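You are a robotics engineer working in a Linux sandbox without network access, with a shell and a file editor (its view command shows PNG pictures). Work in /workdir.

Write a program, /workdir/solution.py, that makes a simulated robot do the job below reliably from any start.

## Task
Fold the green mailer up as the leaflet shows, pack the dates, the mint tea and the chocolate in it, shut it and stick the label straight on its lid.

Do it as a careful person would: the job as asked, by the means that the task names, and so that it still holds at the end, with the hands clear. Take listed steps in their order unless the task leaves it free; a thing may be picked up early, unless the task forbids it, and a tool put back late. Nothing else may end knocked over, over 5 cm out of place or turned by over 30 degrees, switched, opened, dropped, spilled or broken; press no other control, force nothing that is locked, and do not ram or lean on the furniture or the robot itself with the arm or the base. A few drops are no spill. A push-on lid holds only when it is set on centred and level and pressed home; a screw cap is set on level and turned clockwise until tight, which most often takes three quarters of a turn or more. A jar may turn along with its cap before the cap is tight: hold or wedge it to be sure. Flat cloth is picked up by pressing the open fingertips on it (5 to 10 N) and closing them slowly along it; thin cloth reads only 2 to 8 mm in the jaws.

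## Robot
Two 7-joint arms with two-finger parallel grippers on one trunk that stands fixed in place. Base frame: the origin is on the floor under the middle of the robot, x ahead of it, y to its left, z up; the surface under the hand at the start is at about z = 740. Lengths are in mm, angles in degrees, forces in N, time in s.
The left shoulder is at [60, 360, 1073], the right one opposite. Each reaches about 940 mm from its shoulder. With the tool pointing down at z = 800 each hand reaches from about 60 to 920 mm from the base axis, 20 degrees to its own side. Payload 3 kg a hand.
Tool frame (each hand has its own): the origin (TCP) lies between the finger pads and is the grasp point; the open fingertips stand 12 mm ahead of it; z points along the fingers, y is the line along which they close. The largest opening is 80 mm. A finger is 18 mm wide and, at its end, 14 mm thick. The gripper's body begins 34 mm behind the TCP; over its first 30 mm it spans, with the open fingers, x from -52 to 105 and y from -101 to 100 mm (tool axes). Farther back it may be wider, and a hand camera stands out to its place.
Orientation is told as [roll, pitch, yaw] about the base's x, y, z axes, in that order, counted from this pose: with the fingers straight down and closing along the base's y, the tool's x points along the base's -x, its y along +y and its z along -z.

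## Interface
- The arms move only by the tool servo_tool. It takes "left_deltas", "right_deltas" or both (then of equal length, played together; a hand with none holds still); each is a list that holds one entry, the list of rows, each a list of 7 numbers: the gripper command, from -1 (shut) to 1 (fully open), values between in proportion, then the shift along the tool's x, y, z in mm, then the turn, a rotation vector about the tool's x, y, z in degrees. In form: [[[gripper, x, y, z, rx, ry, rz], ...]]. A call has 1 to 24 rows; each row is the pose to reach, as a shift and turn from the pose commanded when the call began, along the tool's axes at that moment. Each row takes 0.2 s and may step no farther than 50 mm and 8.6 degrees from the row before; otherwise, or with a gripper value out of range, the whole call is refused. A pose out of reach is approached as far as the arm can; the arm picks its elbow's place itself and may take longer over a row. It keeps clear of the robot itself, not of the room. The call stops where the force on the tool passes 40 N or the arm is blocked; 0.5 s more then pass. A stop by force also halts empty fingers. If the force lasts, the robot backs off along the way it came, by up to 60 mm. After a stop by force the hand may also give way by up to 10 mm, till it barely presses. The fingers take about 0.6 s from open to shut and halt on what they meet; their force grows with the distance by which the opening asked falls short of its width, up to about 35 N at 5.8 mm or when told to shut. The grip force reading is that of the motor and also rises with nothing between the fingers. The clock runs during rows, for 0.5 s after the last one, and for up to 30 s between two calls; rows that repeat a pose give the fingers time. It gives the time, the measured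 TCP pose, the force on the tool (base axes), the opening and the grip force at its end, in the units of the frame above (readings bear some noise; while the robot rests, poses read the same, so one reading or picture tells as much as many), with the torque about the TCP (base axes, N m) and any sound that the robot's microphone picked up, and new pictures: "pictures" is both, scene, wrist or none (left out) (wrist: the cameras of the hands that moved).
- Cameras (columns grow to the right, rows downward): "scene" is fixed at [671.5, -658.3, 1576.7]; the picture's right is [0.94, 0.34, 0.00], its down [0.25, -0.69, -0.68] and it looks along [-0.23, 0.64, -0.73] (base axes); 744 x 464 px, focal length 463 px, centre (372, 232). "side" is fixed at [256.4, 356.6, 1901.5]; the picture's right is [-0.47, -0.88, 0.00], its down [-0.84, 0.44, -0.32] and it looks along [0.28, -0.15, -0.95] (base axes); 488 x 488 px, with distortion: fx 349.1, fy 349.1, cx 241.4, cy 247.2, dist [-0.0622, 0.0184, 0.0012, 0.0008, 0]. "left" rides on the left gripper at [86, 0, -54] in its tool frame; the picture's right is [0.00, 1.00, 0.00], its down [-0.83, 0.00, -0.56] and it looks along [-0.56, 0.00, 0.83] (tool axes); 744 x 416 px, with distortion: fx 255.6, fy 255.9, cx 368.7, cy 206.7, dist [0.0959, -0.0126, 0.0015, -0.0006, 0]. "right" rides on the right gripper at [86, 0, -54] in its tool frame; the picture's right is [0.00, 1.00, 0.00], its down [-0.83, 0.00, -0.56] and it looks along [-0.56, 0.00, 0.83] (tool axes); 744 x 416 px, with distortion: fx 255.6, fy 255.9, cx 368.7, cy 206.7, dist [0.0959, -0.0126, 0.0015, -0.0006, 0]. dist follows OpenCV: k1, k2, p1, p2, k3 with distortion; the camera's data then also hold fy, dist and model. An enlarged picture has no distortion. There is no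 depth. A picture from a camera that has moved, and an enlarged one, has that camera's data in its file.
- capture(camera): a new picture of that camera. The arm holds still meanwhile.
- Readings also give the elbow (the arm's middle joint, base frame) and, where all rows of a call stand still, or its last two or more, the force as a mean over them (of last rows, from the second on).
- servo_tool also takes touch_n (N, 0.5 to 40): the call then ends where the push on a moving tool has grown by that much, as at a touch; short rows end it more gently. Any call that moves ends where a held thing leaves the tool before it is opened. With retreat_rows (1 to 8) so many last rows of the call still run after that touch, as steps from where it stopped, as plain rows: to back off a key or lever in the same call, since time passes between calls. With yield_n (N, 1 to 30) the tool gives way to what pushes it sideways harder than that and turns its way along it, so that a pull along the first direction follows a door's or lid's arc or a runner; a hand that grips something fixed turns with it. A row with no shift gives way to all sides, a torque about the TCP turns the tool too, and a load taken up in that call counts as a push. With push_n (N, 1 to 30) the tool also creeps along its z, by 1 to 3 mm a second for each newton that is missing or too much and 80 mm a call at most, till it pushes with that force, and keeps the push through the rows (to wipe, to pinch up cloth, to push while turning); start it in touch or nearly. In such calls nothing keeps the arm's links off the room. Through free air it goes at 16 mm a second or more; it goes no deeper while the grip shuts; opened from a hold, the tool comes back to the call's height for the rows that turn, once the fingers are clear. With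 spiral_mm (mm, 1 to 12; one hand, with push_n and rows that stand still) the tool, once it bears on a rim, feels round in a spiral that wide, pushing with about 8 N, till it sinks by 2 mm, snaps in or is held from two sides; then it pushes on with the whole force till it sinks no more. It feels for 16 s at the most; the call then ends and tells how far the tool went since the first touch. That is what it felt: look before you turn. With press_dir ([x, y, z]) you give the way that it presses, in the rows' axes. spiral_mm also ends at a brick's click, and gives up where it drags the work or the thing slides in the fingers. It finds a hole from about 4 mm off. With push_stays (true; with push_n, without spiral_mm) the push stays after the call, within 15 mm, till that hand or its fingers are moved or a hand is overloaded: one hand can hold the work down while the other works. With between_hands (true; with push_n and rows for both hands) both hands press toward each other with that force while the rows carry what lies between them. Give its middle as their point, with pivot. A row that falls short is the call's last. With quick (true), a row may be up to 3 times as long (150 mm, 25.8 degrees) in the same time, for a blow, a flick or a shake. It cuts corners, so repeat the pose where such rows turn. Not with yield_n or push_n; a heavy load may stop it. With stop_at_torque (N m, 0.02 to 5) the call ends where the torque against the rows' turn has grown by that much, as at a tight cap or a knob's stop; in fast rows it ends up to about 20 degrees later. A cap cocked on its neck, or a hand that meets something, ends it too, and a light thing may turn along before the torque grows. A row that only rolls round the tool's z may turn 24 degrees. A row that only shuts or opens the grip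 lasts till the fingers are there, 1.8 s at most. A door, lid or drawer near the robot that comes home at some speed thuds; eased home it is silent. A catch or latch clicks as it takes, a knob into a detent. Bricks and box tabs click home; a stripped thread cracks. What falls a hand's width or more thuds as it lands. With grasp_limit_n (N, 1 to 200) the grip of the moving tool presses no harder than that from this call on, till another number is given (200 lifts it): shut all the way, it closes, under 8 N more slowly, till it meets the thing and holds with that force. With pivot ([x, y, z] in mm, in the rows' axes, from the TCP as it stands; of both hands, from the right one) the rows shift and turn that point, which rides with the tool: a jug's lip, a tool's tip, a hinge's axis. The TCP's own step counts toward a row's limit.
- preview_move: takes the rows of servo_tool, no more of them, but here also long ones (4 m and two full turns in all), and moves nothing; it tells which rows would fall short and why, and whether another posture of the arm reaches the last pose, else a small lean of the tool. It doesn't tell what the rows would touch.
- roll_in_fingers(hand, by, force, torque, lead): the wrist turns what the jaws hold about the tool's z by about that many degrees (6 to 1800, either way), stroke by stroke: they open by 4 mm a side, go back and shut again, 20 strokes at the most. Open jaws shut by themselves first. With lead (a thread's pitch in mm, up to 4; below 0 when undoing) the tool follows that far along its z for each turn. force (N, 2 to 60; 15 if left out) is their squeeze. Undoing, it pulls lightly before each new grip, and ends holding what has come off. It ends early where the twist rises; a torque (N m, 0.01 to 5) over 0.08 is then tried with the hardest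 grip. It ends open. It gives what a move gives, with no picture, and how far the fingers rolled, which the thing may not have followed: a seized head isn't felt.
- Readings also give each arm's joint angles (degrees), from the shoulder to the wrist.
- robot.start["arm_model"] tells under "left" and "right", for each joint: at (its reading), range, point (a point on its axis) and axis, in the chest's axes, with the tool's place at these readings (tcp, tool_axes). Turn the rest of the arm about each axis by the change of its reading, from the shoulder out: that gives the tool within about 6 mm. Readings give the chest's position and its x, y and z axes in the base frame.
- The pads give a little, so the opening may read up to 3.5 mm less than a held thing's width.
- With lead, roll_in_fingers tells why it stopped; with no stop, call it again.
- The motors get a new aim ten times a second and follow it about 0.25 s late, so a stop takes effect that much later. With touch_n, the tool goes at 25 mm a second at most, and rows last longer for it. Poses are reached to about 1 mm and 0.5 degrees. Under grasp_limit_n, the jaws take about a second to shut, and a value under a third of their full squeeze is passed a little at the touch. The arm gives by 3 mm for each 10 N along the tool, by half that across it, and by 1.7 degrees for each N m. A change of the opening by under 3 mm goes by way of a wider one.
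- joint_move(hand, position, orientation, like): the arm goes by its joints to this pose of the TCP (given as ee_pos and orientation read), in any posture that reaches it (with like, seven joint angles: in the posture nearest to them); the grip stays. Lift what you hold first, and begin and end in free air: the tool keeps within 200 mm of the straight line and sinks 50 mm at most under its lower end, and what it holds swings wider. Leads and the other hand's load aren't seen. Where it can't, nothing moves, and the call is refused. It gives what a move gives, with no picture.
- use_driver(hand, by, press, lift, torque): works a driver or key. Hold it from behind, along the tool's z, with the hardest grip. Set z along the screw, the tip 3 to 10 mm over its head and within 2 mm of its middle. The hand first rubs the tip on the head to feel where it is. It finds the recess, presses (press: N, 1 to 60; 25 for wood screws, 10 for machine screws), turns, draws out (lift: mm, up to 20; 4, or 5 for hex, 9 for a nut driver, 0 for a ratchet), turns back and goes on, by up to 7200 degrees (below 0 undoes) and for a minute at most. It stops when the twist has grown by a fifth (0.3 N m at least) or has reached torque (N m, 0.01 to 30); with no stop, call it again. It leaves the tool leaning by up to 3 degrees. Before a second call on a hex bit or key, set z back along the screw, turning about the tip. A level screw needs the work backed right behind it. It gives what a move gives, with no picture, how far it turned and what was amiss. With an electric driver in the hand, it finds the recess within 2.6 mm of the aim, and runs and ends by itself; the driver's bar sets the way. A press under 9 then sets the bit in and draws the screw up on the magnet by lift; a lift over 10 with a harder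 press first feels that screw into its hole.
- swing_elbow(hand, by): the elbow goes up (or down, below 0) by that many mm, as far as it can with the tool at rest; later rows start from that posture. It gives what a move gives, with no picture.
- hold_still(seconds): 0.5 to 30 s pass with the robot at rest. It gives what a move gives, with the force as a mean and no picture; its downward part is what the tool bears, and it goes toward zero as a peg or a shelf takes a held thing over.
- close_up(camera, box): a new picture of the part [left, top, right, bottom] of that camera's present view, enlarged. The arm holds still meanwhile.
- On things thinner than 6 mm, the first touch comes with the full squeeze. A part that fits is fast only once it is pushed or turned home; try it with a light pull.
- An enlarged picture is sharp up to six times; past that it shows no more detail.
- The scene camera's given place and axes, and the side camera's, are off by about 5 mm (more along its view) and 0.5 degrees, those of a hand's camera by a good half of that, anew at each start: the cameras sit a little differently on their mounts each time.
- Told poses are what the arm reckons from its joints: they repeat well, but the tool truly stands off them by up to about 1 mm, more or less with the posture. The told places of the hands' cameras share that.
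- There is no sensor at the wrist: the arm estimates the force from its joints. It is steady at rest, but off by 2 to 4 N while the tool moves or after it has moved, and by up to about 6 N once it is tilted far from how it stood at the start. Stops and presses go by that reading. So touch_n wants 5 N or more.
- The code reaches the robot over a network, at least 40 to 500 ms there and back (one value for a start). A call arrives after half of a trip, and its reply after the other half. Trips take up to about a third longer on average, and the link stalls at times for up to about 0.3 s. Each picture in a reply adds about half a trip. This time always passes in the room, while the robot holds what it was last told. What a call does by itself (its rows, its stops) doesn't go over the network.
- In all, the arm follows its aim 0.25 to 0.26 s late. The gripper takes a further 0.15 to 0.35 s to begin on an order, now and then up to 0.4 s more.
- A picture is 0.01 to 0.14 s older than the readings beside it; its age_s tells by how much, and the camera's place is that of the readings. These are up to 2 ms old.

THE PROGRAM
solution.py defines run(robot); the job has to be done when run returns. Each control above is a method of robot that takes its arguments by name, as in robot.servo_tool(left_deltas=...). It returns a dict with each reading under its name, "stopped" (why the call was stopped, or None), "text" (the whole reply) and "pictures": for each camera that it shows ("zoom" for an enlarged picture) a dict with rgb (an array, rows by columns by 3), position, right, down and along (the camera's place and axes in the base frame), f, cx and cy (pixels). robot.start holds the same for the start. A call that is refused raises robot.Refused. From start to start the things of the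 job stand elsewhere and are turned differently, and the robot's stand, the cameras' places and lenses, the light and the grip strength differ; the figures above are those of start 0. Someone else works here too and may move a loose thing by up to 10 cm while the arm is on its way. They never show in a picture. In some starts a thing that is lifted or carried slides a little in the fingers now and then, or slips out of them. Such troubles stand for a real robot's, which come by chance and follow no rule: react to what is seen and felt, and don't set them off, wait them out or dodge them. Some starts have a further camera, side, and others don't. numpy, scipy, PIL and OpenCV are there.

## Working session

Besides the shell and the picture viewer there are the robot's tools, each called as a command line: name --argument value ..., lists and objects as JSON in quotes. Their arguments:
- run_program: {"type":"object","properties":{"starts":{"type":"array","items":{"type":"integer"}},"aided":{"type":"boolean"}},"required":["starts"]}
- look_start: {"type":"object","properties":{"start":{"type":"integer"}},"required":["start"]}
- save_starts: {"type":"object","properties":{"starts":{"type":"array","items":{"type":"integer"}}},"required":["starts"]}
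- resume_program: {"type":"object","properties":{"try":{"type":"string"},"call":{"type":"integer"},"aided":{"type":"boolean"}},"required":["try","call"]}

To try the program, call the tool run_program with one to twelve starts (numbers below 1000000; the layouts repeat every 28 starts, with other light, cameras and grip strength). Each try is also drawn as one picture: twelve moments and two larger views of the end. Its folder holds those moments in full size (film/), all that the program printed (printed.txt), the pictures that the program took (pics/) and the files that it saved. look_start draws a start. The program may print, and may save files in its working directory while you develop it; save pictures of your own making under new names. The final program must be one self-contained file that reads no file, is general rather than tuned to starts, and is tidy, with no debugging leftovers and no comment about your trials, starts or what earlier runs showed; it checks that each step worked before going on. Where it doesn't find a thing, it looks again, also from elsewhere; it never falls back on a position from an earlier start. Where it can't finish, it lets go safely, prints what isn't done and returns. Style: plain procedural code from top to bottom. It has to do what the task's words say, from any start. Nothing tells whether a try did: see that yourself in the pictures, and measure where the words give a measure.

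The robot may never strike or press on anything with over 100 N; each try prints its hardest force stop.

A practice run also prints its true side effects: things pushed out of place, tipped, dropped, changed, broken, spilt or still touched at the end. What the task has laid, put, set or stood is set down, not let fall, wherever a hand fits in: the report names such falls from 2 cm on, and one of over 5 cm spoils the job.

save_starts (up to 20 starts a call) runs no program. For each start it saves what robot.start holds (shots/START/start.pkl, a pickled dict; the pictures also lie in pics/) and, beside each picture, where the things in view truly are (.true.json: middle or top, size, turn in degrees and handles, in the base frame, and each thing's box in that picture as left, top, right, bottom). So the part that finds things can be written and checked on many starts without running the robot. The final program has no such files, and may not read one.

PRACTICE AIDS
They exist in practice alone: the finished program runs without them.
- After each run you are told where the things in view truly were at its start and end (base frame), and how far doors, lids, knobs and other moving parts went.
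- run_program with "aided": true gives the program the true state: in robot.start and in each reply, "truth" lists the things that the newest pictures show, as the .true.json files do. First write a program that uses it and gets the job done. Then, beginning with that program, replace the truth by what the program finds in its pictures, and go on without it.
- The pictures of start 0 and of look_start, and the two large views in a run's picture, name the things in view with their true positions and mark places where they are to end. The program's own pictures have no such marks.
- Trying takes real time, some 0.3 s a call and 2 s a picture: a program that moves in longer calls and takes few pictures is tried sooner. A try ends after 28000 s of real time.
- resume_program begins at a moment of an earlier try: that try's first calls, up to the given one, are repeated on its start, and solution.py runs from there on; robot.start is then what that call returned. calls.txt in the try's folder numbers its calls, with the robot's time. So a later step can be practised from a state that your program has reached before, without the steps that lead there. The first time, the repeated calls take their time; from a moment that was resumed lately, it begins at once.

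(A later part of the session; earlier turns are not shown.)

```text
truly, parts that move: green mailer left wall top turns from 90 (shut) to 0 (open) degrees: 0 at the start, -0.6 to 93.4 on the way, 85.9 at the end; green mailer left outer wall turns from 90 (shut) to 0 (open) degrees: -0 at the start, -0 to 90.3 on the way, 89.6 at the end; green mailer left inner wall turns from 90 (shut) to 0 (open) degrees: 0 at the start, -0.1 to 113.9 on the way, 93.5 at the end; green mailer left back ear turns from 90 (shut) to 0 (open) degrees: 0 at the start, -27.8 to 148.1 on the way, 89.5 at the end; green mailer left front ear turns from 90 (shut) to 0 (open) degrees: -0 at the start, -14.5 to 147.1 on the way, 89.4 at the end; green mailer left lid wing turns from 90 (shut) to 0 (open) degrees: 0 at the start, -5 to 162.2 on the way, 94.8 at the end; green mailer back wall turns from 90 (shut) to 0 (open) degrees: -0 at the start, -0 to 148.1 on the way, 91.1 at the end; green mailer front wall turns from 90 (shut) to 0 (open) degrees: 0 at the start, 0 to 143.4 on the way, 84.8 at the end
The label lies 0.3 degrees off square.
The mailer is folded, packed, shut and labelled.

start 384077: the program ran to its end; ended at 1257 s after 474 calls; force stops 0; side effects: none; picture: runs/099_start384077/film.png
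truly, at the start (base frame, mm): green mailer middle [430.0, 51.0, 741.0], turned -73.0 degrees; dates middle [588.0, 315.0, 757.0], turned -164.0 degrees; green mailer inside top [433.0, 52.0, 743.0], turned -73.0 degrees; mint tea middle [565.0, 397.0, 757.0], turned -164.0 degrees; chocolate middle [541.0, 478.0, 757.0], turned -164.0 degrees; label middle [448.0, -333.0, 815.0], turned -82.0 degrees; green mailer right back ear middle [548.0, -41.0, 741.0], turned to 0.0 degrees (shut 90.0, open 0.0); green mailer right lid wing middle [630.0, -11.0, 741.0], turned to 0.0 degrees (shut 90.0, open 0.0); green mailer right outer wall middle [471.0, -83.0, 741.0], turned to -0.0 degrees (shut 90.0, open 0.0); green mailer back wall middle [514.0, 77.0, 741.0], turned to -0.0 degrees (shut 90.0, open 0.0); green mailer right wall top middle [483.0, -121.0, 741.0], turned to 0.0 degrees (shut 90.0, open 0.0); green mailer lid middle [596.0, 103.0, 741.0], turned to -0.0 degrees (shut 90.0, open 0.0); green mailer right inner wall middle [494.0, -158.0, 741.0], turned to 0.0 degrees (shut 90.0, open 0.0); green mailer left inner wall middle [365.0, 260.0, 741.0], turned to 0.0 degrees (shut 90.0, open 0.0); beige work board middle [565.0, 397.0, 744.0], turned -164.0 degrees; green mailer left wall top middle [376.0, 223.0, 741.0], turned to 0.0 degrees (shut 90.0, open 0.0)
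truly, at the end (base frame, mm): green mailer middle [466.0, -5.0, 741.0], turned -96.0 degrees; dates middle [471.0, 0.0, 751.0], turned 84.0 degrees; mint tea middle [471.0, -3.0, 767.0], turned 85.0 degrees; chocolate middle [470.0, -4.0, 783.0], turned 84.0 degrees; label middle [463.0, -21.0, 814.0], turned -97.0 degrees; green mailer right wall top middle [456.0, -105.0, 814.0], turned to 94.6 degrees (shut 90.0, open 0.0); green mailer left wall top middle [475.0, 94.0, 815.0], turned to 85.7 degrees (shut 90.0, open 0.0); green mailer right outer wall middle [456.0, -108.0, 778.0], turned to 89.7 degrees (shut 90.0, open 0.0); green mailer left outer wall middle [476.0, 98.0, 778.0], turned to 89.6 degrees (shut 90.0, open 0.0); green mailer right front ear middle [424.0, -102.0, 778.0], turned to 89.4 degrees (shut 90.0, open 0.0); green mailer right lid wing middle [460.0, -94.0, 786.0], turned to 95.9 degrees (shut 90.0, open 0.0); green mailer left front ear middle [444.0, 97.0, 778.0], turned to 89.4 degrees (shut 90.0, open 0.0); green mailer right inner wall middle [456.0, -101.0, 778.0], turned to 84.8 degrees (shut 90.0, open 0.0); green mailer left lid wing middle [477.0, 84.0, 785.0], turned to 93.9 degrees (shut 90.0, open 0.0); green mailer left inner wall middle [475.0, 91.0, 779.0], turned to 93.8 degrees (shut 90.0, open 0.0); green mailer left back ear middle [503.0, 92.0, 776.0], turned to 89.5 degrees (shut 90.0, open 0.0)
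truly, parts that move: green mailer right back ear turns from 90 (shut) to 0 (open) degrees: 0 at the start, -27.5 to 145.4 on the way, 89.5 at the end; green mailer right lid wing turns from 90 (shut) to 0 (open) degrees: 0 at the start, 0 to 162.7 on the way, 95.9 at the end; green mailer right outer wall turns from 90 (shut) to 0 (open) degrees: -0 at the start, -0 to 90.4 on the way, 89.7 at the end; green mailer back wall turns from 90 (shut) to 0 (open) degrees: -0 at the start, -0 to 147.6 on the way, 91.1 at the end; green mailer right wall top turns from 90 (shut) to 0 (open) degrees: 0 at the start, 0 to 95.2 on the way, 94.6 at the end; green mailer lid turns from 90 (shut) to 0 (open) degrees: -0 at the start, -94.8 to 93.4 on the way, 91.6 at the end; green mailer right inner wall turns from 90 (shut) to 0 (open) degrees: 0 at the start, 0 to 109.9 on the way, 84.8 at the end; green mailer left inner wall turns from 90 (shut) to 0 (open) degrees: 0 at the start, -0.1 to 110.7 on the way, 93.8 at the end
The label lies 1.2 degrees off square.
The mailer is folded, packed, shut and labelled.

start 478522: the program ran to its end; ended at 1092 s after 493 calls; force stops 0; side effects: none; picture: runs/099_start478522/film.png
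truly, at the start (base frame, mm): green mailer middle [564.0, 95.0, 741.0], turned -60.0 degrees; dates middle [707.0, 395.0, 757.0], turned -106.0 degrees; green mailer inside top [568.0, 97.0, 743.0], turned -60.0 degrees; mint tea middle [626.0, 419.0, 757.0], turned -106.0 degrees; chocolate middle [544.0, 443.0, 757.0], turned -106.0 degrees; label middle [609.0, -311.0, 815.0], turned -73.0 degrees; green mailer front wall middle [488.0, 51.0, 741.0], turned to -0.0 degrees (shut 90.0, open 0.0); green mailer right front ear middle [551.0, -54.0, 741.0], turned to -0.0 degrees (shut 90.0, open 0.0); green mailer left inner wall middle [455.0, 285.0, 741.0], turned to 0.0 degrees (shut 90.0, open 0.0); beige work board middle [626.0, 419.0, 744.0], turned -106.0 degrees; green mailer right outer wall middle [634.0, -26.0, 741.0], turned to -0.0 degrees (shut 90.0, open 0.0); green mailer left wall top middle [474.0, 251.0, 741.0], turned to 0.0 degrees (shut 90.0, open 0.0); green mailer right wall top middle [654.0, -61.0, 741.0], turned to 0.0 degrees (shut 90.0, open 0.0); green mailer left outer wall middle [494.0, 216.0, 741.0], turned to -0.0 degrees (shut 90.0, open 0.0); green mailer left front ear middle [428.0, 158.0, 741.0], turned to -0.0 degrees (shut 90.0, open 0.0); green mailer left back ear middle [578.0, 245.0, 741.0], turned to 0.0 degrees (shut 90.0, open 0.0)
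truly, at the end (base frame, mm): green mailer middle [529.0, 35.0, 741.0], turned -91.0 degrees; dates middle [534.0, 38.0, 751.0], turned -90.0 degrees; green mailer inside top [533.0, 35.0, 743.0], turned -91.0 degrees; mint tea middle [534.0, 36.0, 767.0], turned -91.0 degrees; chocolate middle [533.0, 33.0, 783.0], turned -91.0 degrees; label middle [528.0, 20.0, 814.0], turned -90.0 degrees; green mailer right wall top middle [528.0, -66.0, 814.0], turned to 94.4 degrees (shut 90.0, open 0.0); green mailer left wall top middle [531.0, 135.0, 815.0], turned to 87.5 degrees (shut 90.0, open 0.0); green mailer right outer wall middle [527.0, -69.0, 778.0], turned to 89.7 degrees (shut 90.0, open 0.0); green mailer left outer wall middle [531.0, 138.0, 778.0], turned to 89.6 degrees (shut 90.0, open 0.0); green mailer right front ear middle [496.0, -65.0, 778.0], turned to 89.4 degrees (shut 90.0, open 0.0); green mailer right lid wing middle [530.0, -55.0, 785.0], turned to 94.3 degrees (shut 90.0, open 0.0); green mailer left front ear middle [499.0, 135.0, 778.0], turned to 89.4 degrees (shut 90.0, open 0.0); green mailer right inner wall middle [528.0, -62.0, 778.0], turned to 85.1 degrees (shut 90.0, open 0.0); green mailer left lid wing middle [533.0, 124.0, 786.0], turned to 95.1 degrees (shut 90.0, open 0.0); green mailer left inner wall middle [531.0, 131.0, 779.0], turned to 91.9 degrees (shut 90.0, open 0.0)
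truly, parts that move: green mailer front wall turns from 90 (shut) to 0 (open) degrees: -0 at the start, -0 to 143.5 on the way, 84.8 at the end; green mailer right front ear turns from 90 (shut) to 0 (open) degrees: -0 at the start, -14.6 to 148.6 on the way, 89.4 at the end; green mailer left inner wall turns from 90 (shut) to 0 (open) degrees: 0 at the start, -0.1 to 112.9 on the way, 91.9 at the end; green mailer right outer wall turns from 90 (shut) to 0 (open) degrees: -0 at the start, -0 to 90.4 on the way, 89.7 at the end; green mailer left wall top turns from 90 (shut) to 0 (open) degrees: 0 at the start, -0.6 to 91.5 on the way, 87.5 at the end; green mailer right wall top turns from 90 (shut) to 0 (open) degrees: 0 at the start, 0 to 95 on the way, 94.4 at the end; green mailer left outer wall turns from 90 (shut) to 0 (open) degrees: -0 at the start, -0 to 90 on the way, 89.6 at the end; green mailer left front ear turns from 90 (shut) to 0 (open) degrees: -0 at the start, -14.6 to 145.8 on the way, 89.4 at the end
The label lies 0.5 degrees off square.
The mailer is folded, packed, shut and labelled.

start 511872: the program ran to its end; ended at 1113 s after 509 calls; force stops 0; side effects: none; picture: runs/099_start511872/film.png
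truly, at the start (base frame, mm): green mailer middle [580.0, -25.0, 741.0], turned -110.0 degrees; dates middle [539.0, 414.0, 757.0], turned 74.0 degrees; green mailer inside top [584.0, -26.0, 743.0], turned -110.0 degrees; mint tea middle [621.0, 391.0, 757.0], turned 74.0 degrees; chocolate middle [702.0, 367.0, 757.0], turned 74.0 degrees; label middle [573.0, -372.0, 815.0], turned -103.0 degrees; green mailer right outer wall middle [532.0, -156.0, 741.0], turned to -0.0 degrees (shut 90.0, open 0.0); green mailer right wall top middle [518.0, -193.0, 741.0], turned to 0.0 degrees (shut 90.0, open 0.0); green mailer right inner wall middle [505.0, -230.0, 741.0], turned to 0.0 degrees (shut 90.0, open 0.0); green mailer right back ear middle [619.0, -170.0, 741.0], turned to 0.0 degrees (shut 90.0, open 0.0); green mailer right front ear middle [457.0, -110.0, 741.0], turned to -0.0 degrees (shut 90.0, open 0.0); green mailer right lid wing middle [702.0, -196.0, 741.0], turned to 0.0 degrees (shut 90.0, open 0.0); label feeder middle [620.0, -383.0, 777.0], turned -103.0 degrees; green mailer back wall middle [663.0, -55.0, 741.0], turned to -0.0 degrees (shut 90.0, open 0.0); beige work board middle [621.0, 391.0, 744.0], turned 74.0 degrees; green mailer front wall middle [498.0, 6.0, 741.0], turned to -0.0 degrees (shut 90.0, open 0.0)
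truly, at the end (base frame, mm): green mailer middle [529.0, 25.0, 741.0], turned -91.0 degrees; dates middle [532.0, 28.0, 751.0], turned 89.0 degrees; green mailer inside top [533.0, 25.0, 743.0], turned -91.0 degrees; mint tea middle [533.0, 25.0, 767.0], turned 90.0 degrees; chocolate middle [533.0, 25.0, 783.0], turned 89.0 degrees; label middle [527.0, 9.0, 814.0], turned -89.0 degrees; green mailer right wall top middle [528.0, -75.0, 814.0], turned to 94.6 degrees (shut 90.0, open 0.0); green mailer left wall top middle [531.0, 126.0, 815.0], turned to 85.5 degrees (shut 90.0, open 0.0); green mailer right outer wall middle [528.0, -78.0, 778.0], turned to 89.7 degrees (shut 90.0, open 0.0); green mailer left outer wall middle [531.0, 129.0, 778.0], turned to 89.6 degrees (shut 90.0, open 0.0); green mailer left front ear middle [499.0, 126.0, 778.0], turned to 89.4 degrees (shut 90.0, open 0.0); green mailer right front ear middle [496.0, -74.0, 778.0], turned to 89.4 degrees (shut 90.0, open 0.0); green mailer right lid wing middle [530.0, -65.0, 785.0], turned to 93.4 degrees (shut 90.0, open 0.0); green mailer left lid wing middle [533.0, 116.0, 785.0], turned to 92.6 degrees (shut 90.0, open 0.0); green mailer left inner wall middle [531.0, 122.0, 779.0], turned to 93.9 degrees (shut 90.0, open 0.0); green mailer right inner wall middle [528.0, -71.0, 778.0], turned to 84.9 degrees (shut 90.0, open 0.0)
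truly, parts that move: green mailer right outer wall turns from 90 (shut) to 0 (open) degrees: -0 at the start, -0 to 90.4 on the way, 89.7 at the end; green mailer right wall top turns from 90 (shut) to 0 (open) degrees: 0 at the start, -0.1 to 94.7 on the way, 94.6 at the end; green mailer right inner wall turns from 90 (shut) to 0 (open) degrees: 0 at the start, -0.1 to 109.6 on the way, 84.9 at the end; green mailer right back ear turns from 90 (shut) to 0 (open) degrees: 0 at the start, -27.8 to 144.8 on the way, 89.5 at the end; green mailer right front ear turns from 90 (shut) to 0 (open) degrees: -0 at the start, -17.6 to 149.4 on the way, 89.4 at the end; green mailer right lid wing turns from 90 (shut) to 0 (open) degrees: 0 at the start, 0 to 160.1 on the way, 93.4 at the end; green mailer back wall turns from 90 (shut) to 0 (open) degrees: -0 at the start, -0 to 148 on the way, 91.1 at the end; green mailer front wall turns from 90 (shut) to 0 (open) degrees: -0 at the start, -0 to 144.4 on the way, 84.8 at the end
Setback in raising the front wall: the front stands at 10 degrees
The label lies 1.2 degrees off square.
The mailer is folded, packed, shut and labelled.

start 300501: the program ran to its end; ended at 1018 s after 480 calls; force stops 1, the hardest at 40 N; side effects: none; picture: runs/099_start300501/film.png
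truly, at the start (base frame, mm): green mailer middle [445.0, 16.0, 741.0], turned -88.0 degrees; dates middle [592.0, 603.0, 757.0], turned -13.0 degrees; green mailer inside top [449.0, 16.0, 743.0], turned -88.0 degrees; mint tea middle [573.0, 520.0, 757.0], turned -13.0 degrees; chocolate middle [553.0, 438.0, 757.0], turned -13.0 degrees; label middle [482.0, -319.0, 815.0], turned -104.0 degrees; green mailer back wall middle [533.0, 19.0, 741.0], turned to -0.0 degrees (shut 90.0, open 0.0); green mailer right back ear middle [535.0, -104.0, 741.0], turned to 0.0 degrees (shut 90.0, open 0.0); green mailer right outer wall middle [449.0, -124.0, 741.0], turned to -0.0 degrees (shut 90.0, open 0.0); green mailer front wall middle [357.0, 13.0, 741.0], turned to -0.0 degrees (shut 90.0, open 0.0); green mailer left inner wall middle [438.0, 235.0, 741.0], turned to 0.0 degrees (shut 90.0, open 0.0); green mailer lid middle [619.0, 22.0, 741.0], turned to -0.0 degrees (shut 90.0, open 0.0); green mailer right wall top middle [451.0, -164.0, 741.0], turned to 0.0 degrees (shut 90.0, open 0.0); green mailer right front ear middle [362.0, -109.0, 741.0], turned to -0.0 degrees (shut 90.0, open 0.0); green mailer right lid wing middle [622.0, -97.0, 741.0], turned to 0.0 degrees (shut 90.0, open 0.0); green mailer left back ear middle [527.0, 142.0, 741.0], turned to 0.0 degrees (shut 90.0, open 0.0)
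truly, at the end (base frame, mm): green mailer middle [468.0, 25.0, 741.0], turned -91.0 degrees; dates middle [472.0, 27.0, 751.0], turned -92.0 degrees; green mailer inside top [472.0, 25.0, 743.0], turned -91.0 degrees; mint tea middle [472.0, 25.0, 767.0], turned -90.0 degrees; label middle [467.0, 8.0, 814.0], turned -90.0 degrees; green mailer right wall top middle [467.0, -75.0, 814.0], turned to 94.5 degrees (shut 90.0, open 0.0); green mailer left wall top middle [470.0, 125.0, 815.0], turned to 85.5 degrees (shut 90.0, open 0.0); green mailer right outer wall middle [467.0, -79.0, 778.0], turned to 89.7 degrees (shut 90.0, open 0.0); green mailer left outer wall middle [470.0, 128.0, 778.0], turned to 89.6 degrees (shut 90.0, open 0.0); green mailer right front ear middle [435.0, -75.0, 778.0], turned to 89.4 degrees (shut 90.0, open 0.0); green mailer right lid wing middle [469.0, -66.0, 785.0], turned to 93.7 degrees (shut 90.0, open 0.0); green mailer left front ear middle [438.0, 125.0, 778.0], turned to 89.4 degrees (shut 90.0, open 0.0); green mailer right inner wall middle [467.0, -72.0, 778.0], turned to 84.9 degrees (shut 90.0, open 0.0); green mailer left lid wing middle [472.0, 114.0, 786.0], turned to 95.3 degrees (shut 90.0, open 0.0); green mailer left inner wall middle [470.0, 121.0, 779.0], turned to 94.0 degrees (shut 90.0, open 0.0); green mailer right back ear middle [495.0, -76.0, 776.0], turned to 89.5 degrees (shut 90.0, open 0.0)
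truly, parts that move: green mailer back wall turns from 90 (shut) to 0 (open) degrees: -0 at the start, -0 to 147.6 on the way, 91.1 at the end; green mailer right back ear turns from 90 (shut) to 0 (open) degrees: 0 at the start, -27.3 to 149 on the way, 89.5 at the end; green mailer right outer wall turns from 90 (shut) to 0 (open) degrees: -0 at the start, -0 to 90.4 on the way, 89.7 at the end; green mailer front wall turns from 90 (shut) to 0 (open) degrees: -0 at the start, -0 to 143.5 on the way, 84.8 at the end; green mailer left inner wall turns from 90 (shut) to 0 (open) degrees: 0 at the start, -0.1 to 109.9 on the way, 94 at the end; green mailer lid turns from 90 (shut) to 0 (open) degrees: -0 at the start, -96 to 93.3 on the way, 91.6 at the end; green mailer right wall top turns from 90 (shut) to 0 (open) degrees: 0 at the start, 0 to 94.9 on the way, 94.5 at the end; green mailer right front ear turns from 90 (shut) to 0 (open) degrees: -0 at the start, -14.8 to 147.3 on the way, 89.4 at the end
The label lies 0.8 degrees off square.
The mailer is folded, packed, shut and labelled.

start 214879: the program ran to its end; ended at 1032 s after 476 calls; force stops 0; side effects: none; picture: runs/099_start214879/film.png
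truly, at the start (base frame, mm): green mailer middle [523.0, -4.0, 741.0], turned -116.0 degrees; dates middle [614.0, 397.0, 757.0], turned -113.0 degrees; green mailer inside top [527.0, -6.0, 743.0], turned -116.0 degrees; mint tea middle [535.0, 429.0, 757.0], turned -113.0 degrees; chocolate middle [457.0, 462.0, 757.0], turned -113.0 degrees; label middle [538.0, -263.0, 815.0], turned -115.0 degrees; green mailer back wall middle [602.0, -43.0, 741.0], turned to -0.0 degrees (shut 90.0, open 0.0); green mailer lid middle [680.0, -81.0, 741.0], turned to -0.0 degrees (shut 90.0, open 0.0); green mailer left back ear middle [655.0, 68.0, 741.0], turned to 0.0 degrees (shut 90.0, open 0.0); green mailer left lid wing middle [731.0, 26.0, 741.0], turned to 0.0 degrees (shut 90.0, open 0.0); green mailer right back ear middle [547.0, -153.0, 741.0], turned to 0.0 degrees (shut 90.0, open 0.0); green mailer right lid wing middle [626.0, -188.0, 741.0], turned to 0.0 degrees (shut 90.0, open 0.0); beige work board middle [535.0, 429.0, 744.0], turned -113.0 degrees; green mailer tuck flap middle [754.0, -118.0, 741.0], turned to -0.0 degrees (shut 90.0, open 0.0); green mailer left outer wall middle [585.0, 121.0, 741.0], turned to -0.0 degrees (shut 90.0, open 0.0); green mailer right outer wall middle [461.0, -130.0, 741.0], turned to -0.0 degrees (shut 90.0, open 0.0)
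truly, at the end (base frame, mm): green mailer middle [444.0, 55.0, 741.0], turned -91.0 degrees; dates middle [449.0, 58.0, 751.0], turned -91.0 degrees; green mailer inside top [448.0, 55.0, 743.0], turned -91.0 degrees; mint tea middle [449.0, 56.0, 767.0], turned 89.0 degrees; label middle [442.0, 38.0, 814.0], turned -90.0 degrees; green mailer right wall top middle [442.0, -45.0, 814.0], turned to 94.6 degrees (shut 90.0, open 0.0); green mailer left wall top middle [445.0, 155.0, 815.0], turned to 86.9 degrees (shut 90.0, open 0.0); green mailer right outer wall middle [442.0, -49.0, 778.0], turned to 89.7 degrees (shut 90.0, open 0.0); green mailer left outer wall middle [445.0, 158.0, 778.0], turned to 89.6 degrees (shut 90.0, open 0.0); green mailer right front ear middle [411.0, -45.0, 778.0], turned to 89.4 degrees (shut 90.0, open 0.0); green mailer right lid wing middle [445.0, -35.0, 785.0], turned to 94.6 degrees (shut 90.0, open 0.0); green mailer left front ear middle [413.0, 155.0, 778.0], turned to 89.4 degrees (shut 90.0, open 0.0); green mailer left lid wing middle [447.0, 145.0, 785.0], turned to 93.9 degrees (shut 90.0, open 0.0); green mailer right inner wall middle [443.0, -42.0, 778.0], turned to 84.8 degrees (shut 90.0, open 0.0); green mailer left inner wall middle [445.0, 151.0, 779.0], turned to 92.5 degrees (shut 90.0, open 0.0); green mailer left back ear middle [473.0, 155.0, 776.0], turned to 89.5 degrees (shut 90.0, open 0.0)
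truly, parts that move: green mailer back wall turns from 90 (shut) to 0 (open) degrees: -0 at the start, -0 to 148.1 on the way, 91.1 at the end; green mailer lid turns from 90 (shut) to 0 (open) degrees: -0 at the start, -95.5 to 94.4 on the way, 91.6 at the end; green mailer left back ear turns from 90 (shut) to 0 (open) degrees: 0 at the start, -27.8 to 145.3 on the way, 89.5 at the end; green mailer left lid wing turns from 90 (shut) to 0 (open) degrees: 0 at the start, -7.4 to 162.5 on the way, 93.9 at the end; green mailer right back ear turns from 90 (shut) to 0 (open) degrees: 0 at the start, -27.8 to 145.6 on the way, 89.5 at the end; green mailer right lid wing turns from 90 (shut) to 0 (open) degrees: 0 at the start, 0 to 161.8 on the way, 94.6 at the end; green mailer tuck flap turns from 90 (shut) to 0 (open) degrees: -0 at the start, -0.1 to 99.6 on the way, 87.9 at the end; green mailer left outer wall turns from 90 (shut) to 0 (open) degrees: -0 at the start, -0 to 90.2 on the way, 89.6 at the end
The label lies 0.4 degrees off square.
The mailer is folded, packed, shut and labelled.

start 516862: the program ran to its end; ended at 1147 s after 534 calls; force stops 0; side effects: none; picture: runs/099_start516862/film.png
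truly, at the start (base frame, mm): green mailer middle [595.0, 55.0, 741.0], turned -72.0 degrees; dates middle [630.0, 406.0, 757.0], turned -83.0 degrees; green mailer inside top [599.0, 57.0, 743.0], turned -72.0 degrees; mint tea middle [546.0, 396.0, 757.0], turned -83.0 degrees; chocolate middle [461.0, 385.0, 757.0], turned -83.0 degrees; label middle [527.0, -306.0, 815.0], turned -85.0 degrees; green mailer right wall top middle [649.0, -116.0, 741.0], turned to 0.0 degrees (shut 90.0, open 0.0); green mailer right outer wall middle [637.0, -78.0, 741.0], turned to -0.0 degrees (shut 90.0, open 0.0); green mailer right front ear middle [550.0, -88.0, 741.0], turned to -0.0 degrees (shut 90.0, open 0.0); green mailer right inner wall middle [661.0, -153.0, 741.0], turned to 0.0 degrees (shut 90.0, open 0.0); label feeder middle [575.0, -302.0, 777.0], turned -85.0 degrees; green mailer right back ear middle [714.0, -36.0, 741.0], turned to 0.0 degrees (shut 90.0, open 0.0); beige work board middle [546.0, 396.0, 744.0], turned -83.0 degrees; green mailer front wall middle [511.0, 29.0, 741.0], turned to -0.0 degrees (shut 90.0, open 0.0); green mailer left inner wall middle [529.0, 264.0, 741.0], turned to 0.0 degrees (shut 90.0, open 0.0); green mailer left wall top middle [541.0, 227.0, 741.0], turned to 0.0 degrees (shut 90.0, open 0.0)
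truly, at the end (base frame, mm): green mailer middle [489.0, 26.0, 741.0], turned -91.0 degrees; dates middle [492.0, 31.0, 751.0], turned -91.0 degrees; green mailer inside top [493.0, 26.0, 743.0], turned -91.0 degrees; label middle [486.0, 10.0, 814.0], turned -90.0 degrees; green mailer left wall top middle [490.0, 126.0, 815.0], turned to 83.4 degrees (shut 90.0, open 0.0); green mailer right wall top middle [487.0, -74.0, 814.0], turned to 94.6 degrees (shut 90.0, open 0.0); green mailer left outer wall middle [490.0, 129.0, 778.0], turned to 89.7 degrees (shut 90.0, open 0.0); green mailer right outer wall middle [487.0, -78.0, 778.0], turned to 89.7 degrees (shut 90.0, open 0.0); green mailer left front ear middle [458.0, 127.0, 778.0], turned to 89.4 degrees (shut 90.0, open 0.0); green mailer left lid wing middle [492.0, 116.0, 785.0], turned to 94.0 degrees (shut 90.0, open 0.0); green mailer left inner wall middle [490.0, 122.0, 780.0], turned to 96.0 degrees (shut 90.0, open 0.0); green mailer right front ear middle [455.0, -74.0, 778.0], turned to 89.4 degrees (shut 90.0, open 0.0); green mailer right lid wing middle [490.0, -65.0, 785.0], turned to 92.7 degrees (shut 90.0, open 0.0); green mailer right inner wall middle [487.0, -70.0, 778.0], turned to 84.9 degrees (shut 90.0, open 0.0); green mailer left back ear middle [518.0, 126.0, 776.0], turned to 89.5 degrees (shut 90.0, open 0.0); green mailer right back ear middle [515.0, -75.0, 776.0], turned to 89.5 degrees (shut 90.0, open 0.0)
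truly, parts that move: green mailer right wall top turns from 90 (shut) to 0 (open) degrees: 0 at the start, 0 to 95 on the way, 94.6 at the end; green mailer right outer wall turns from 90 (shut) to 0 (open) degrees: -0 at the start, -0 to 90.4 on the way, 89.7 at the end; green mailer right front ear turns from 90 (shut) to 0 (open) degrees: -0 at the start, -17.6 to 148 on the way, 89.4 at the end; green mailer right inner wall turns from 90 (shut) to 0 (open) degrees: 0 at the start, 0 to 112.6 on the way, 84.9 at the end; green mailer right back ear turns from 90 (shut) to 0 (open) degrees: 0 at the start, -27.8 to 149.5 on the way, 89.5 at the end; green mailer front wall turns from 90 (shut) to 0 (open) degrees: -0 at the start, -0 to 144.4 on the way, 84.8 at the end; green mailer left inner wall turns from 90 (shut) to 0 (open) degrees: 0 at the start, -0.1 to 113.9 on the way, 96 at the end; green mailer left wall top turns from 90 (shut) to 0 (open) degrees: 0 at the start, -0.6 to 90.2 on the way, 83.4 at the end
Setback in raising the front wall: the front stands at 8 degrees
The label lies 1.2 degrees off square.
The mailer is folded, packed, shut and labelled.

start 758923: the program ran to its end; ended at 1017 s after 472 calls; force stops 0; side effects: none; picture: runs/099_start758923/film.png
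truly, at the start (base frame, mm): green mailer middle [529.0, 5.0, 741.0], turned -56.0 degrees; dates middle [602.0, 381.0, 757.0], turned -138.0 degrees; green mailer inside top [533.0, 7.0, 743.0], turned -56.0 degrees; mint tea middle [545.0, 443.0, 757.0], turned -138.0 degrees; chocolate middle [488.0, 506.0, 757.0], turned -138.0 degrees; label middle [543.0, -359.0, 815.0], turned -63.0 degrees; beige work board middle [545.0, 443.0, 744.0], turned -138.0 degrees; green mailer left inner wall middle [409.0, 187.0, 741.0], turned to 0.0 degrees (shut 90.0, open 0.0); green mailer left wall top middle [430.0, 155.0, 741.0], turned to 0.0 degrees (shut 90.0, open 0.0); green mailer left back ear middle [534.0, 155.0, 741.0], turned to 0.0 degrees (shut 90.0, open 0.0); green mailer left lid wing middle [608.0, 200.0, 741.0], turned to 0.0 degrees (shut 90.0, open 0.0); green mailer left outer wall middle [452.0, 122.0, 741.0], turned to -0.0 degrees (shut 90.0, open 0.0); green mailer front wall middle [456.0, -43.0, 741.0], turned to -0.0 degrees (shut 90.0, open 0.0); green mailer left front ear middle [390.0, 59.0, 741.0], turned to -0.0 degrees (shut 90.0, open 0.0); green mailer right front ear middle [525.0, -145.0, 741.0], turned to -0.0 degrees (shut 90.0, open 0.0); green mailer right outer wall middle [607.0, -112.0, 741.0], turned to -0.0 degrees (shut 90.0, open 0.0)
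truly, at the end (base frame, mm): green mailer middle [471.0, 26.0, 741.0], turned -91.0 degrees; green mailer inside top [475.0, 26.0, 743.0], turned -91.0 degrees; mint tea middle [476.0, 26.0, 767.0], turned 89.0 degrees; chocolate middle [474.0, 26.0, 783.0], turned 89.0 degrees; label middle [470.0, 9.0, 814.0], turned -91.0 degrees; green mailer right wall top middle [470.0, -74.0, 814.0], turned to 94.5 degrees (shut 90.0, open 0.0); green mailer left wall top middle [473.0, 126.0, 815.0], turned to 86.1 degrees (shut 90.0, open 0.0); green mailer right outer wall middle [470.0, -78.0, 778.0], turned to 89.7 degrees (shut 90.0, open 0.0); green mailer left outer wall middle [473.0, 129.0, 778.0], turned to 89.6 degrees (shut 90.0, open 0.0); green mailer right front ear middle [438.0, -74.0, 778.0], turned to 89.4 degrees (shut 90.0, open 0.0); green mailer right lid wing middle [473.0, -64.0, 785.0], turned to 94.2 degrees (shut 90.0, open 0.0); green mailer left front ear middle [441.0, 126.0, 778.0], turned to 89.4 degrees (shut 90.0, open 0.0); green mailer left lid wing middle [475.0, 116.0, 785.0], turned to 93.4 degrees (shut 90.0, open 0.0); green mailer right inner wall middle [470.0, -70.0, 778.0], turned to 84.9 degrees (shut 90.0, open 0.0); green mailer left inner wall middle [472.0, 122.0, 779.0], turned to 93.4 degrees (shut 90.0, open 0.0); green mailer right back ear middle [498.0, -75.0, 776.0], turned to 89.5 degrees (shut 90.0, open 0.0)
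truly, parts that move: green mailer left inner wall turns from 90 (shut) to 0 (open) degrees: 0 at the start, 0 to 109.7 on the way, 93.4 at the end; green mailer left wall top turns from 90 (shut) to 0 (open) degrees: 0 at the start, -0.6 to 92.1 on the way, 86.1 at the end; green mailer left back ear turns from 90 (shut) to 0 (open) degrees: 0 at the start, -27.8 to 144.6 on the way, 89.5 at the end; green mailer left lid wing turns from 90 (shut) to 0 (open) degrees: 0 at the start, -1.2 to 162.1 on the way, 93.4 at the end; green mailer left outer wall turns from 90 (shut) to 0 (open) degrees: -0 at the start, -0.1 to 90.3 on the way, 89.6 at the end; green mailer front wall turns from 90 (shut) to 0 (open) degrees: -0 at the start, -0 to 144.7 on the way, 84.8 at the end; green mailer left front ear turns from 90 (shut) to 0 (open) degrees: -0 at the start, -18.4 to 151.4 on the way, 89.4 at the end; green mailer right front ear turns from 90 (shut) to 0 (open) degrees: -0 at the start, -18.4 to 149.5 on the way, 89.4 at the end
The label lies 0.1 degrees off square.
The mailer is folded, packed, shut and labelled.

start 220849: the program ran to its end; ended at 1006 s after 474 calls; force stops 0; side effects: none; picture: runs/099_start220849/film.png
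truly, at the start (base frame, mm): green mailer middle [556.0, 11.0, 741.0], turned -118.0 degrees; dates middle [582.0, 441.0, 757.0], turned -32.0 degrees; green mailer inside top [559.0, 10.0, 743.0], turned -118.0 degrees; mint tea middle [537.0, 369.0, 757.0], turned -32.0 degrees; chocolate middle [492.0, 297.0, 757.0], turned -32.0 degrees; label middle [538.0, -418.0, 815.0], turned -110.0 degrees; green mailer right lid wing middle [654.0, -174.0, 741.0], turned to 0.0 degrees (shut 90.0, open 0.0); green mailer right back ear middle [576.0, -137.0, 741.0], turned to 0.0 degrees (shut 90.0, open 0.0); green mailer lid middle [710.0, -69.0, 741.0], turned to -0.0 degrees (shut 90.0, open 0.0); green mailer tuck flap middle [784.0, -108.0, 741.0], turned to -0.0 degrees (shut 90.0, open 0.0); green mailer back wall middle [634.0, -29.0, 741.0], turned to -0.0 degrees (shut 90.0, open 0.0); beige work board middle [537.0, 369.0, 744.0], turned -32.0 degrees; green mailer right outer wall middle [491.0, -113.0, 741.0], turned to -0.0 degrees (shut 90.0, open 0.0); green mailer right wall top middle [472.0, -148.0, 741.0], turned to 0.0 degrees (shut 90.0, open 0.0); green mailer right inner wall middle [454.0, -182.0, 741.0], turned to 0.0 degrees (shut 90.0, open 0.0); green mailer left front ear middle [536.0, 160.0, 741.0], turned to -0.0 degrees (shut 90.0, open 0.0)
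truly, at the end (base frame, mm): green mailer middle [458.0, -53.0, 741.0], turned -86.0 degrees; dates middle [462.0, -48.0, 751.0], turned -87.0 degrees; green mailer inside top [462.0, -53.0, 743.0], turned -86.0 degrees; mint tea middle [463.0, -51.0, 767.0], turned -86.0 degrees; chocolate middle [463.0, -54.0, 783.0], turned -86.0 degrees; label middle [456.0, -72.0, 814.0], turned -87.0 degrees; green mailer right wall top middle [465.0, -153.0, 814.0], turned to 94.7 degrees (shut 90.0, open 0.0); green mailer left wall top middle [451.0, 47.0, 815.0], turned to 86.1 degrees (shut 90.0, open 0.0); green mailer right outer wall middle [466.0, -157.0, 778.0], turned to 89.7 degrees (shut 90.0, open 0.0); green mailer right front ear middle [434.0, -156.0, 778.0], turned to 89.4 degrees (shut 90.0, open 0.0); green mailer left outer wall middle [451.0, 50.0, 778.0], turned to 89.6 degrees (shut 90.0, open 0.0); green mailer right lid wing middle [467.0, -143.0, 785.0], turned to 94.7 degrees (shut 90.0, open 0.0); green mailer left front ear middle [419.0, 44.0, 778.0], turned to 89.4 degrees (shut 90.0, open 0.0); green mailer right inner wall middle [465.0, -150.0, 778.0], turned to 84.8 degrees (shut 90.0, open 0.0); green mailer left lid wing middle [454.0, 36.0, 786.0], turned to 95.0 degrees (shut 90.0, open 0.0); green mailer left inner wall middle [451.0, 43.0, 779.0], turned to 93.3 degrees (shut 90.0, open 0.0)
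truly, parts that move: green mailer right lid wing turns from 90 (shut) to 0 (open) degrees: 0 at the start, 0 to 163.4 on the way, 94.7 at the end; green mailer right back ear turns from 90 (shut) to 0 (open) degrees: 0 at the start, -27.8 to 145.7 on the way, 89.5 at the end; green mailer lid turns from 90 (shut) to 0 (open) degrees: -0 at the start, -94.7 to 93.6 on the way, 91.6 at the end; green mailer tuck flap turns from 90 (shut) to 0 (open) degrees: -0 at the start, -0 to 99.3 on the way, 87.9 at the end; green mailer back wall turns from 90 (shut) to 0 (open) degrees: -0 at the start, -0 to 148.1 on the way, 91.1 at the end; green mailer right outer wall turns from 90 (shut) to 0 (open) degrees: -0 at the start, -0 to 90.3 on the way, 89.7 at the end; green mailer right wall top turns from 90 (shut) to 0 (open) degrees: 0 at the start, 0 to 95 on the way, 94.7 at the end; green mailer right inner wall turns from 90 (shut) to 0 (open) degrees: 0 at the start, 0 to 110.4 on the way, 84.8 at the end
The label lies 0.7 degrees off square.
The mailer is folded, packed, shut and labelled.

start 953835: the program ran to its end; ended at 1134 s after 507 calls; force stops 1, the hardest at 40 N; side effects: none; picture: runs/099_start953835/film.png
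truly, at the start (base frame, mm): green mailer middle [561.0, 7.0, 741.0], turned -66.0 degrees; dates middle [596.0, 366.0, 757.0], turned -89.0 degrees; green mailer inside top [564.0, 8.0, 743.0], turned -66.0 degrees; mint tea middle [511.0, 365.0, 757.0], turned -89.0 degrees; chocolate middle [426.0, 364.0, 757.0], turned -89.0 degrees; label middle [480.0, -450.0, 815.0], turned -71.0 degrees; beige work board middle [511.0, 365.0, 744.0], turned -89.0 degrees; green mailer right front ear middle [532.0, -141.0, 741.0], turned to -0.0 degrees (shut 90.0, open 0.0); green mailer left inner wall middle [472.0, 206.0, 741.0], turned to 0.0 degrees (shut 90.0, open 0.0); green mailer right outer wall middle [618.0, -121.0, 741.0], turned to -0.0 degrees (shut 90.0, open 0.0); green mailer right wall top middle [634.0, -158.0, 741.0], turned to 0.0 degrees (shut 90.0, open 0.0); green mailer right inner wall middle [650.0, -193.0, 741.0], turned to 0.0 degrees (shut 90.0, open 0.0); green mailer left wall top middle [487.0, 171.0, 741.0], turned to 0.0 degrees (shut 90.0, open 0.0); green mailer front wall middle [481.0, -29.0, 741.0], turned to -0.0 degrees (shut 90.0, open 0.0); green mailer left back ear middle [590.0, 154.0, 741.0], turned to 0.0 degrees (shut 90.0, open 0.0); green mailer left outer wall middle [504.0, 134.0, 741.0], turned to -0.0 degrees (shut 90.0, open 0.0)
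truly, at the end (base frame, mm): green mailer middle [470.0, 44.0, 741.0], turned -91.0 degrees; dates middle [476.0, 48.0, 751.0], turned -91.0 degrees; green mailer inside top [474.0, 44.0, 743.0], turned -91.0 degrees; mint tea middle [475.0, 45.0, 767.0], turned -91.0 degrees; chocolate middle [476.0, 44.0, 783.0], turned -90.0 degrees; label middle [469.0, 29.0, 814.0], turned -91.0 degrees; green mailer left wall top middle [471.0, 144.0, 815.0], turned to 85.4 degrees (shut 90.0, open 0.0); green mailer right wall top middle [469.0, -57.0, 814.0], turned to 94.3 degrees (shut 90.0, open 0.0); green mailer left outer wall middle [471.0, 147.0, 778.0], turned to 89.6 degrees (shut 90.0, open 0.0); green mailer right outer wall middle [469.0, -60.0, 778.0], turned to 89.7 degrees (shut 90.0, open 0.0); green mailer right front ear middle [437.0, -56.0, 778.0], turned to 89.4 degrees (shut 90.0, open 0.0); green mailer left front ear middle [440.0, 144.0, 778.0], turned to 89.4 degrees (shut 90.0, open 0.0); green mailer left lid wing middle [474.0, 134.0, 785.0], turned to 94.0 degrees (shut 90.0, open 0.0); green mailer left inner wall middle [471.0, 140.0, 779.0], turned to 94.0 degrees (shut 90.0, open 0.0); green mailer right lid wing middle [472.0, -46.0, 785.0], turned to 94.6 degrees (shut 90.0, open 0.0); green mailer right inner wall middle [469.0, -53.0, 778.0], turned to 85.2 degrees (shut 90.0, open 0.0)
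truly, parts that move: green mailer right front ear turns from 90 (shut) to 0 (open) degrees: -0 at the start, -19.6 to 146.8 on the way, 89.4 at the end; green mailer left inner wall turns from 90 (shut) to 0 (open) degrees: 0 at the start, -0.1 to 112.3 on the way, 94 at the end; green mailer right outer wall turns from 90 (shut) to 0 (open) degrees: -0 at the start, -0 to 90.4 on the way, 89.7 at the end; green mailer right wall top turns from 90 (shut) to 0 (open) degrees: 0 at the start, 0 to 94.9 on the way, 94.3 at the end; green mailer right inner wall turns from 90 (shut) to 0 (open) degrees: 0 at the start, 0 to 115.7 on the way, 85.2 at the end; green mailer left wall top turns from 90 (shut) to 0 (open) degrees: 0 at the start, -0.6 to 90.7 on the way, 85.4 at the end; green mailer front wall turns from 90 (shut) to 0 (open) degrees: -0 at the start, -0 to 145.2 on the way, 84.8 at the end; green mailer left back ear turns from 90 (shut) to 0 (open) degrees: 0 at the start, -27.8 to 147.9 on the way, 89.5 at the end
Setback in raising the front wall: stopped in row 12 (left hand): the force on the tool passed its limit at 40 N (the readings are from after the stop); the commanded pose is now the measured one
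Setback in packing the mint tea: stopped in row 10 (left hand): the held thing left the tool; the commanded pose is now the measured one
The label lies 0.8 degrees off square.
The mailer is folded, packed, shut and labelled.
```

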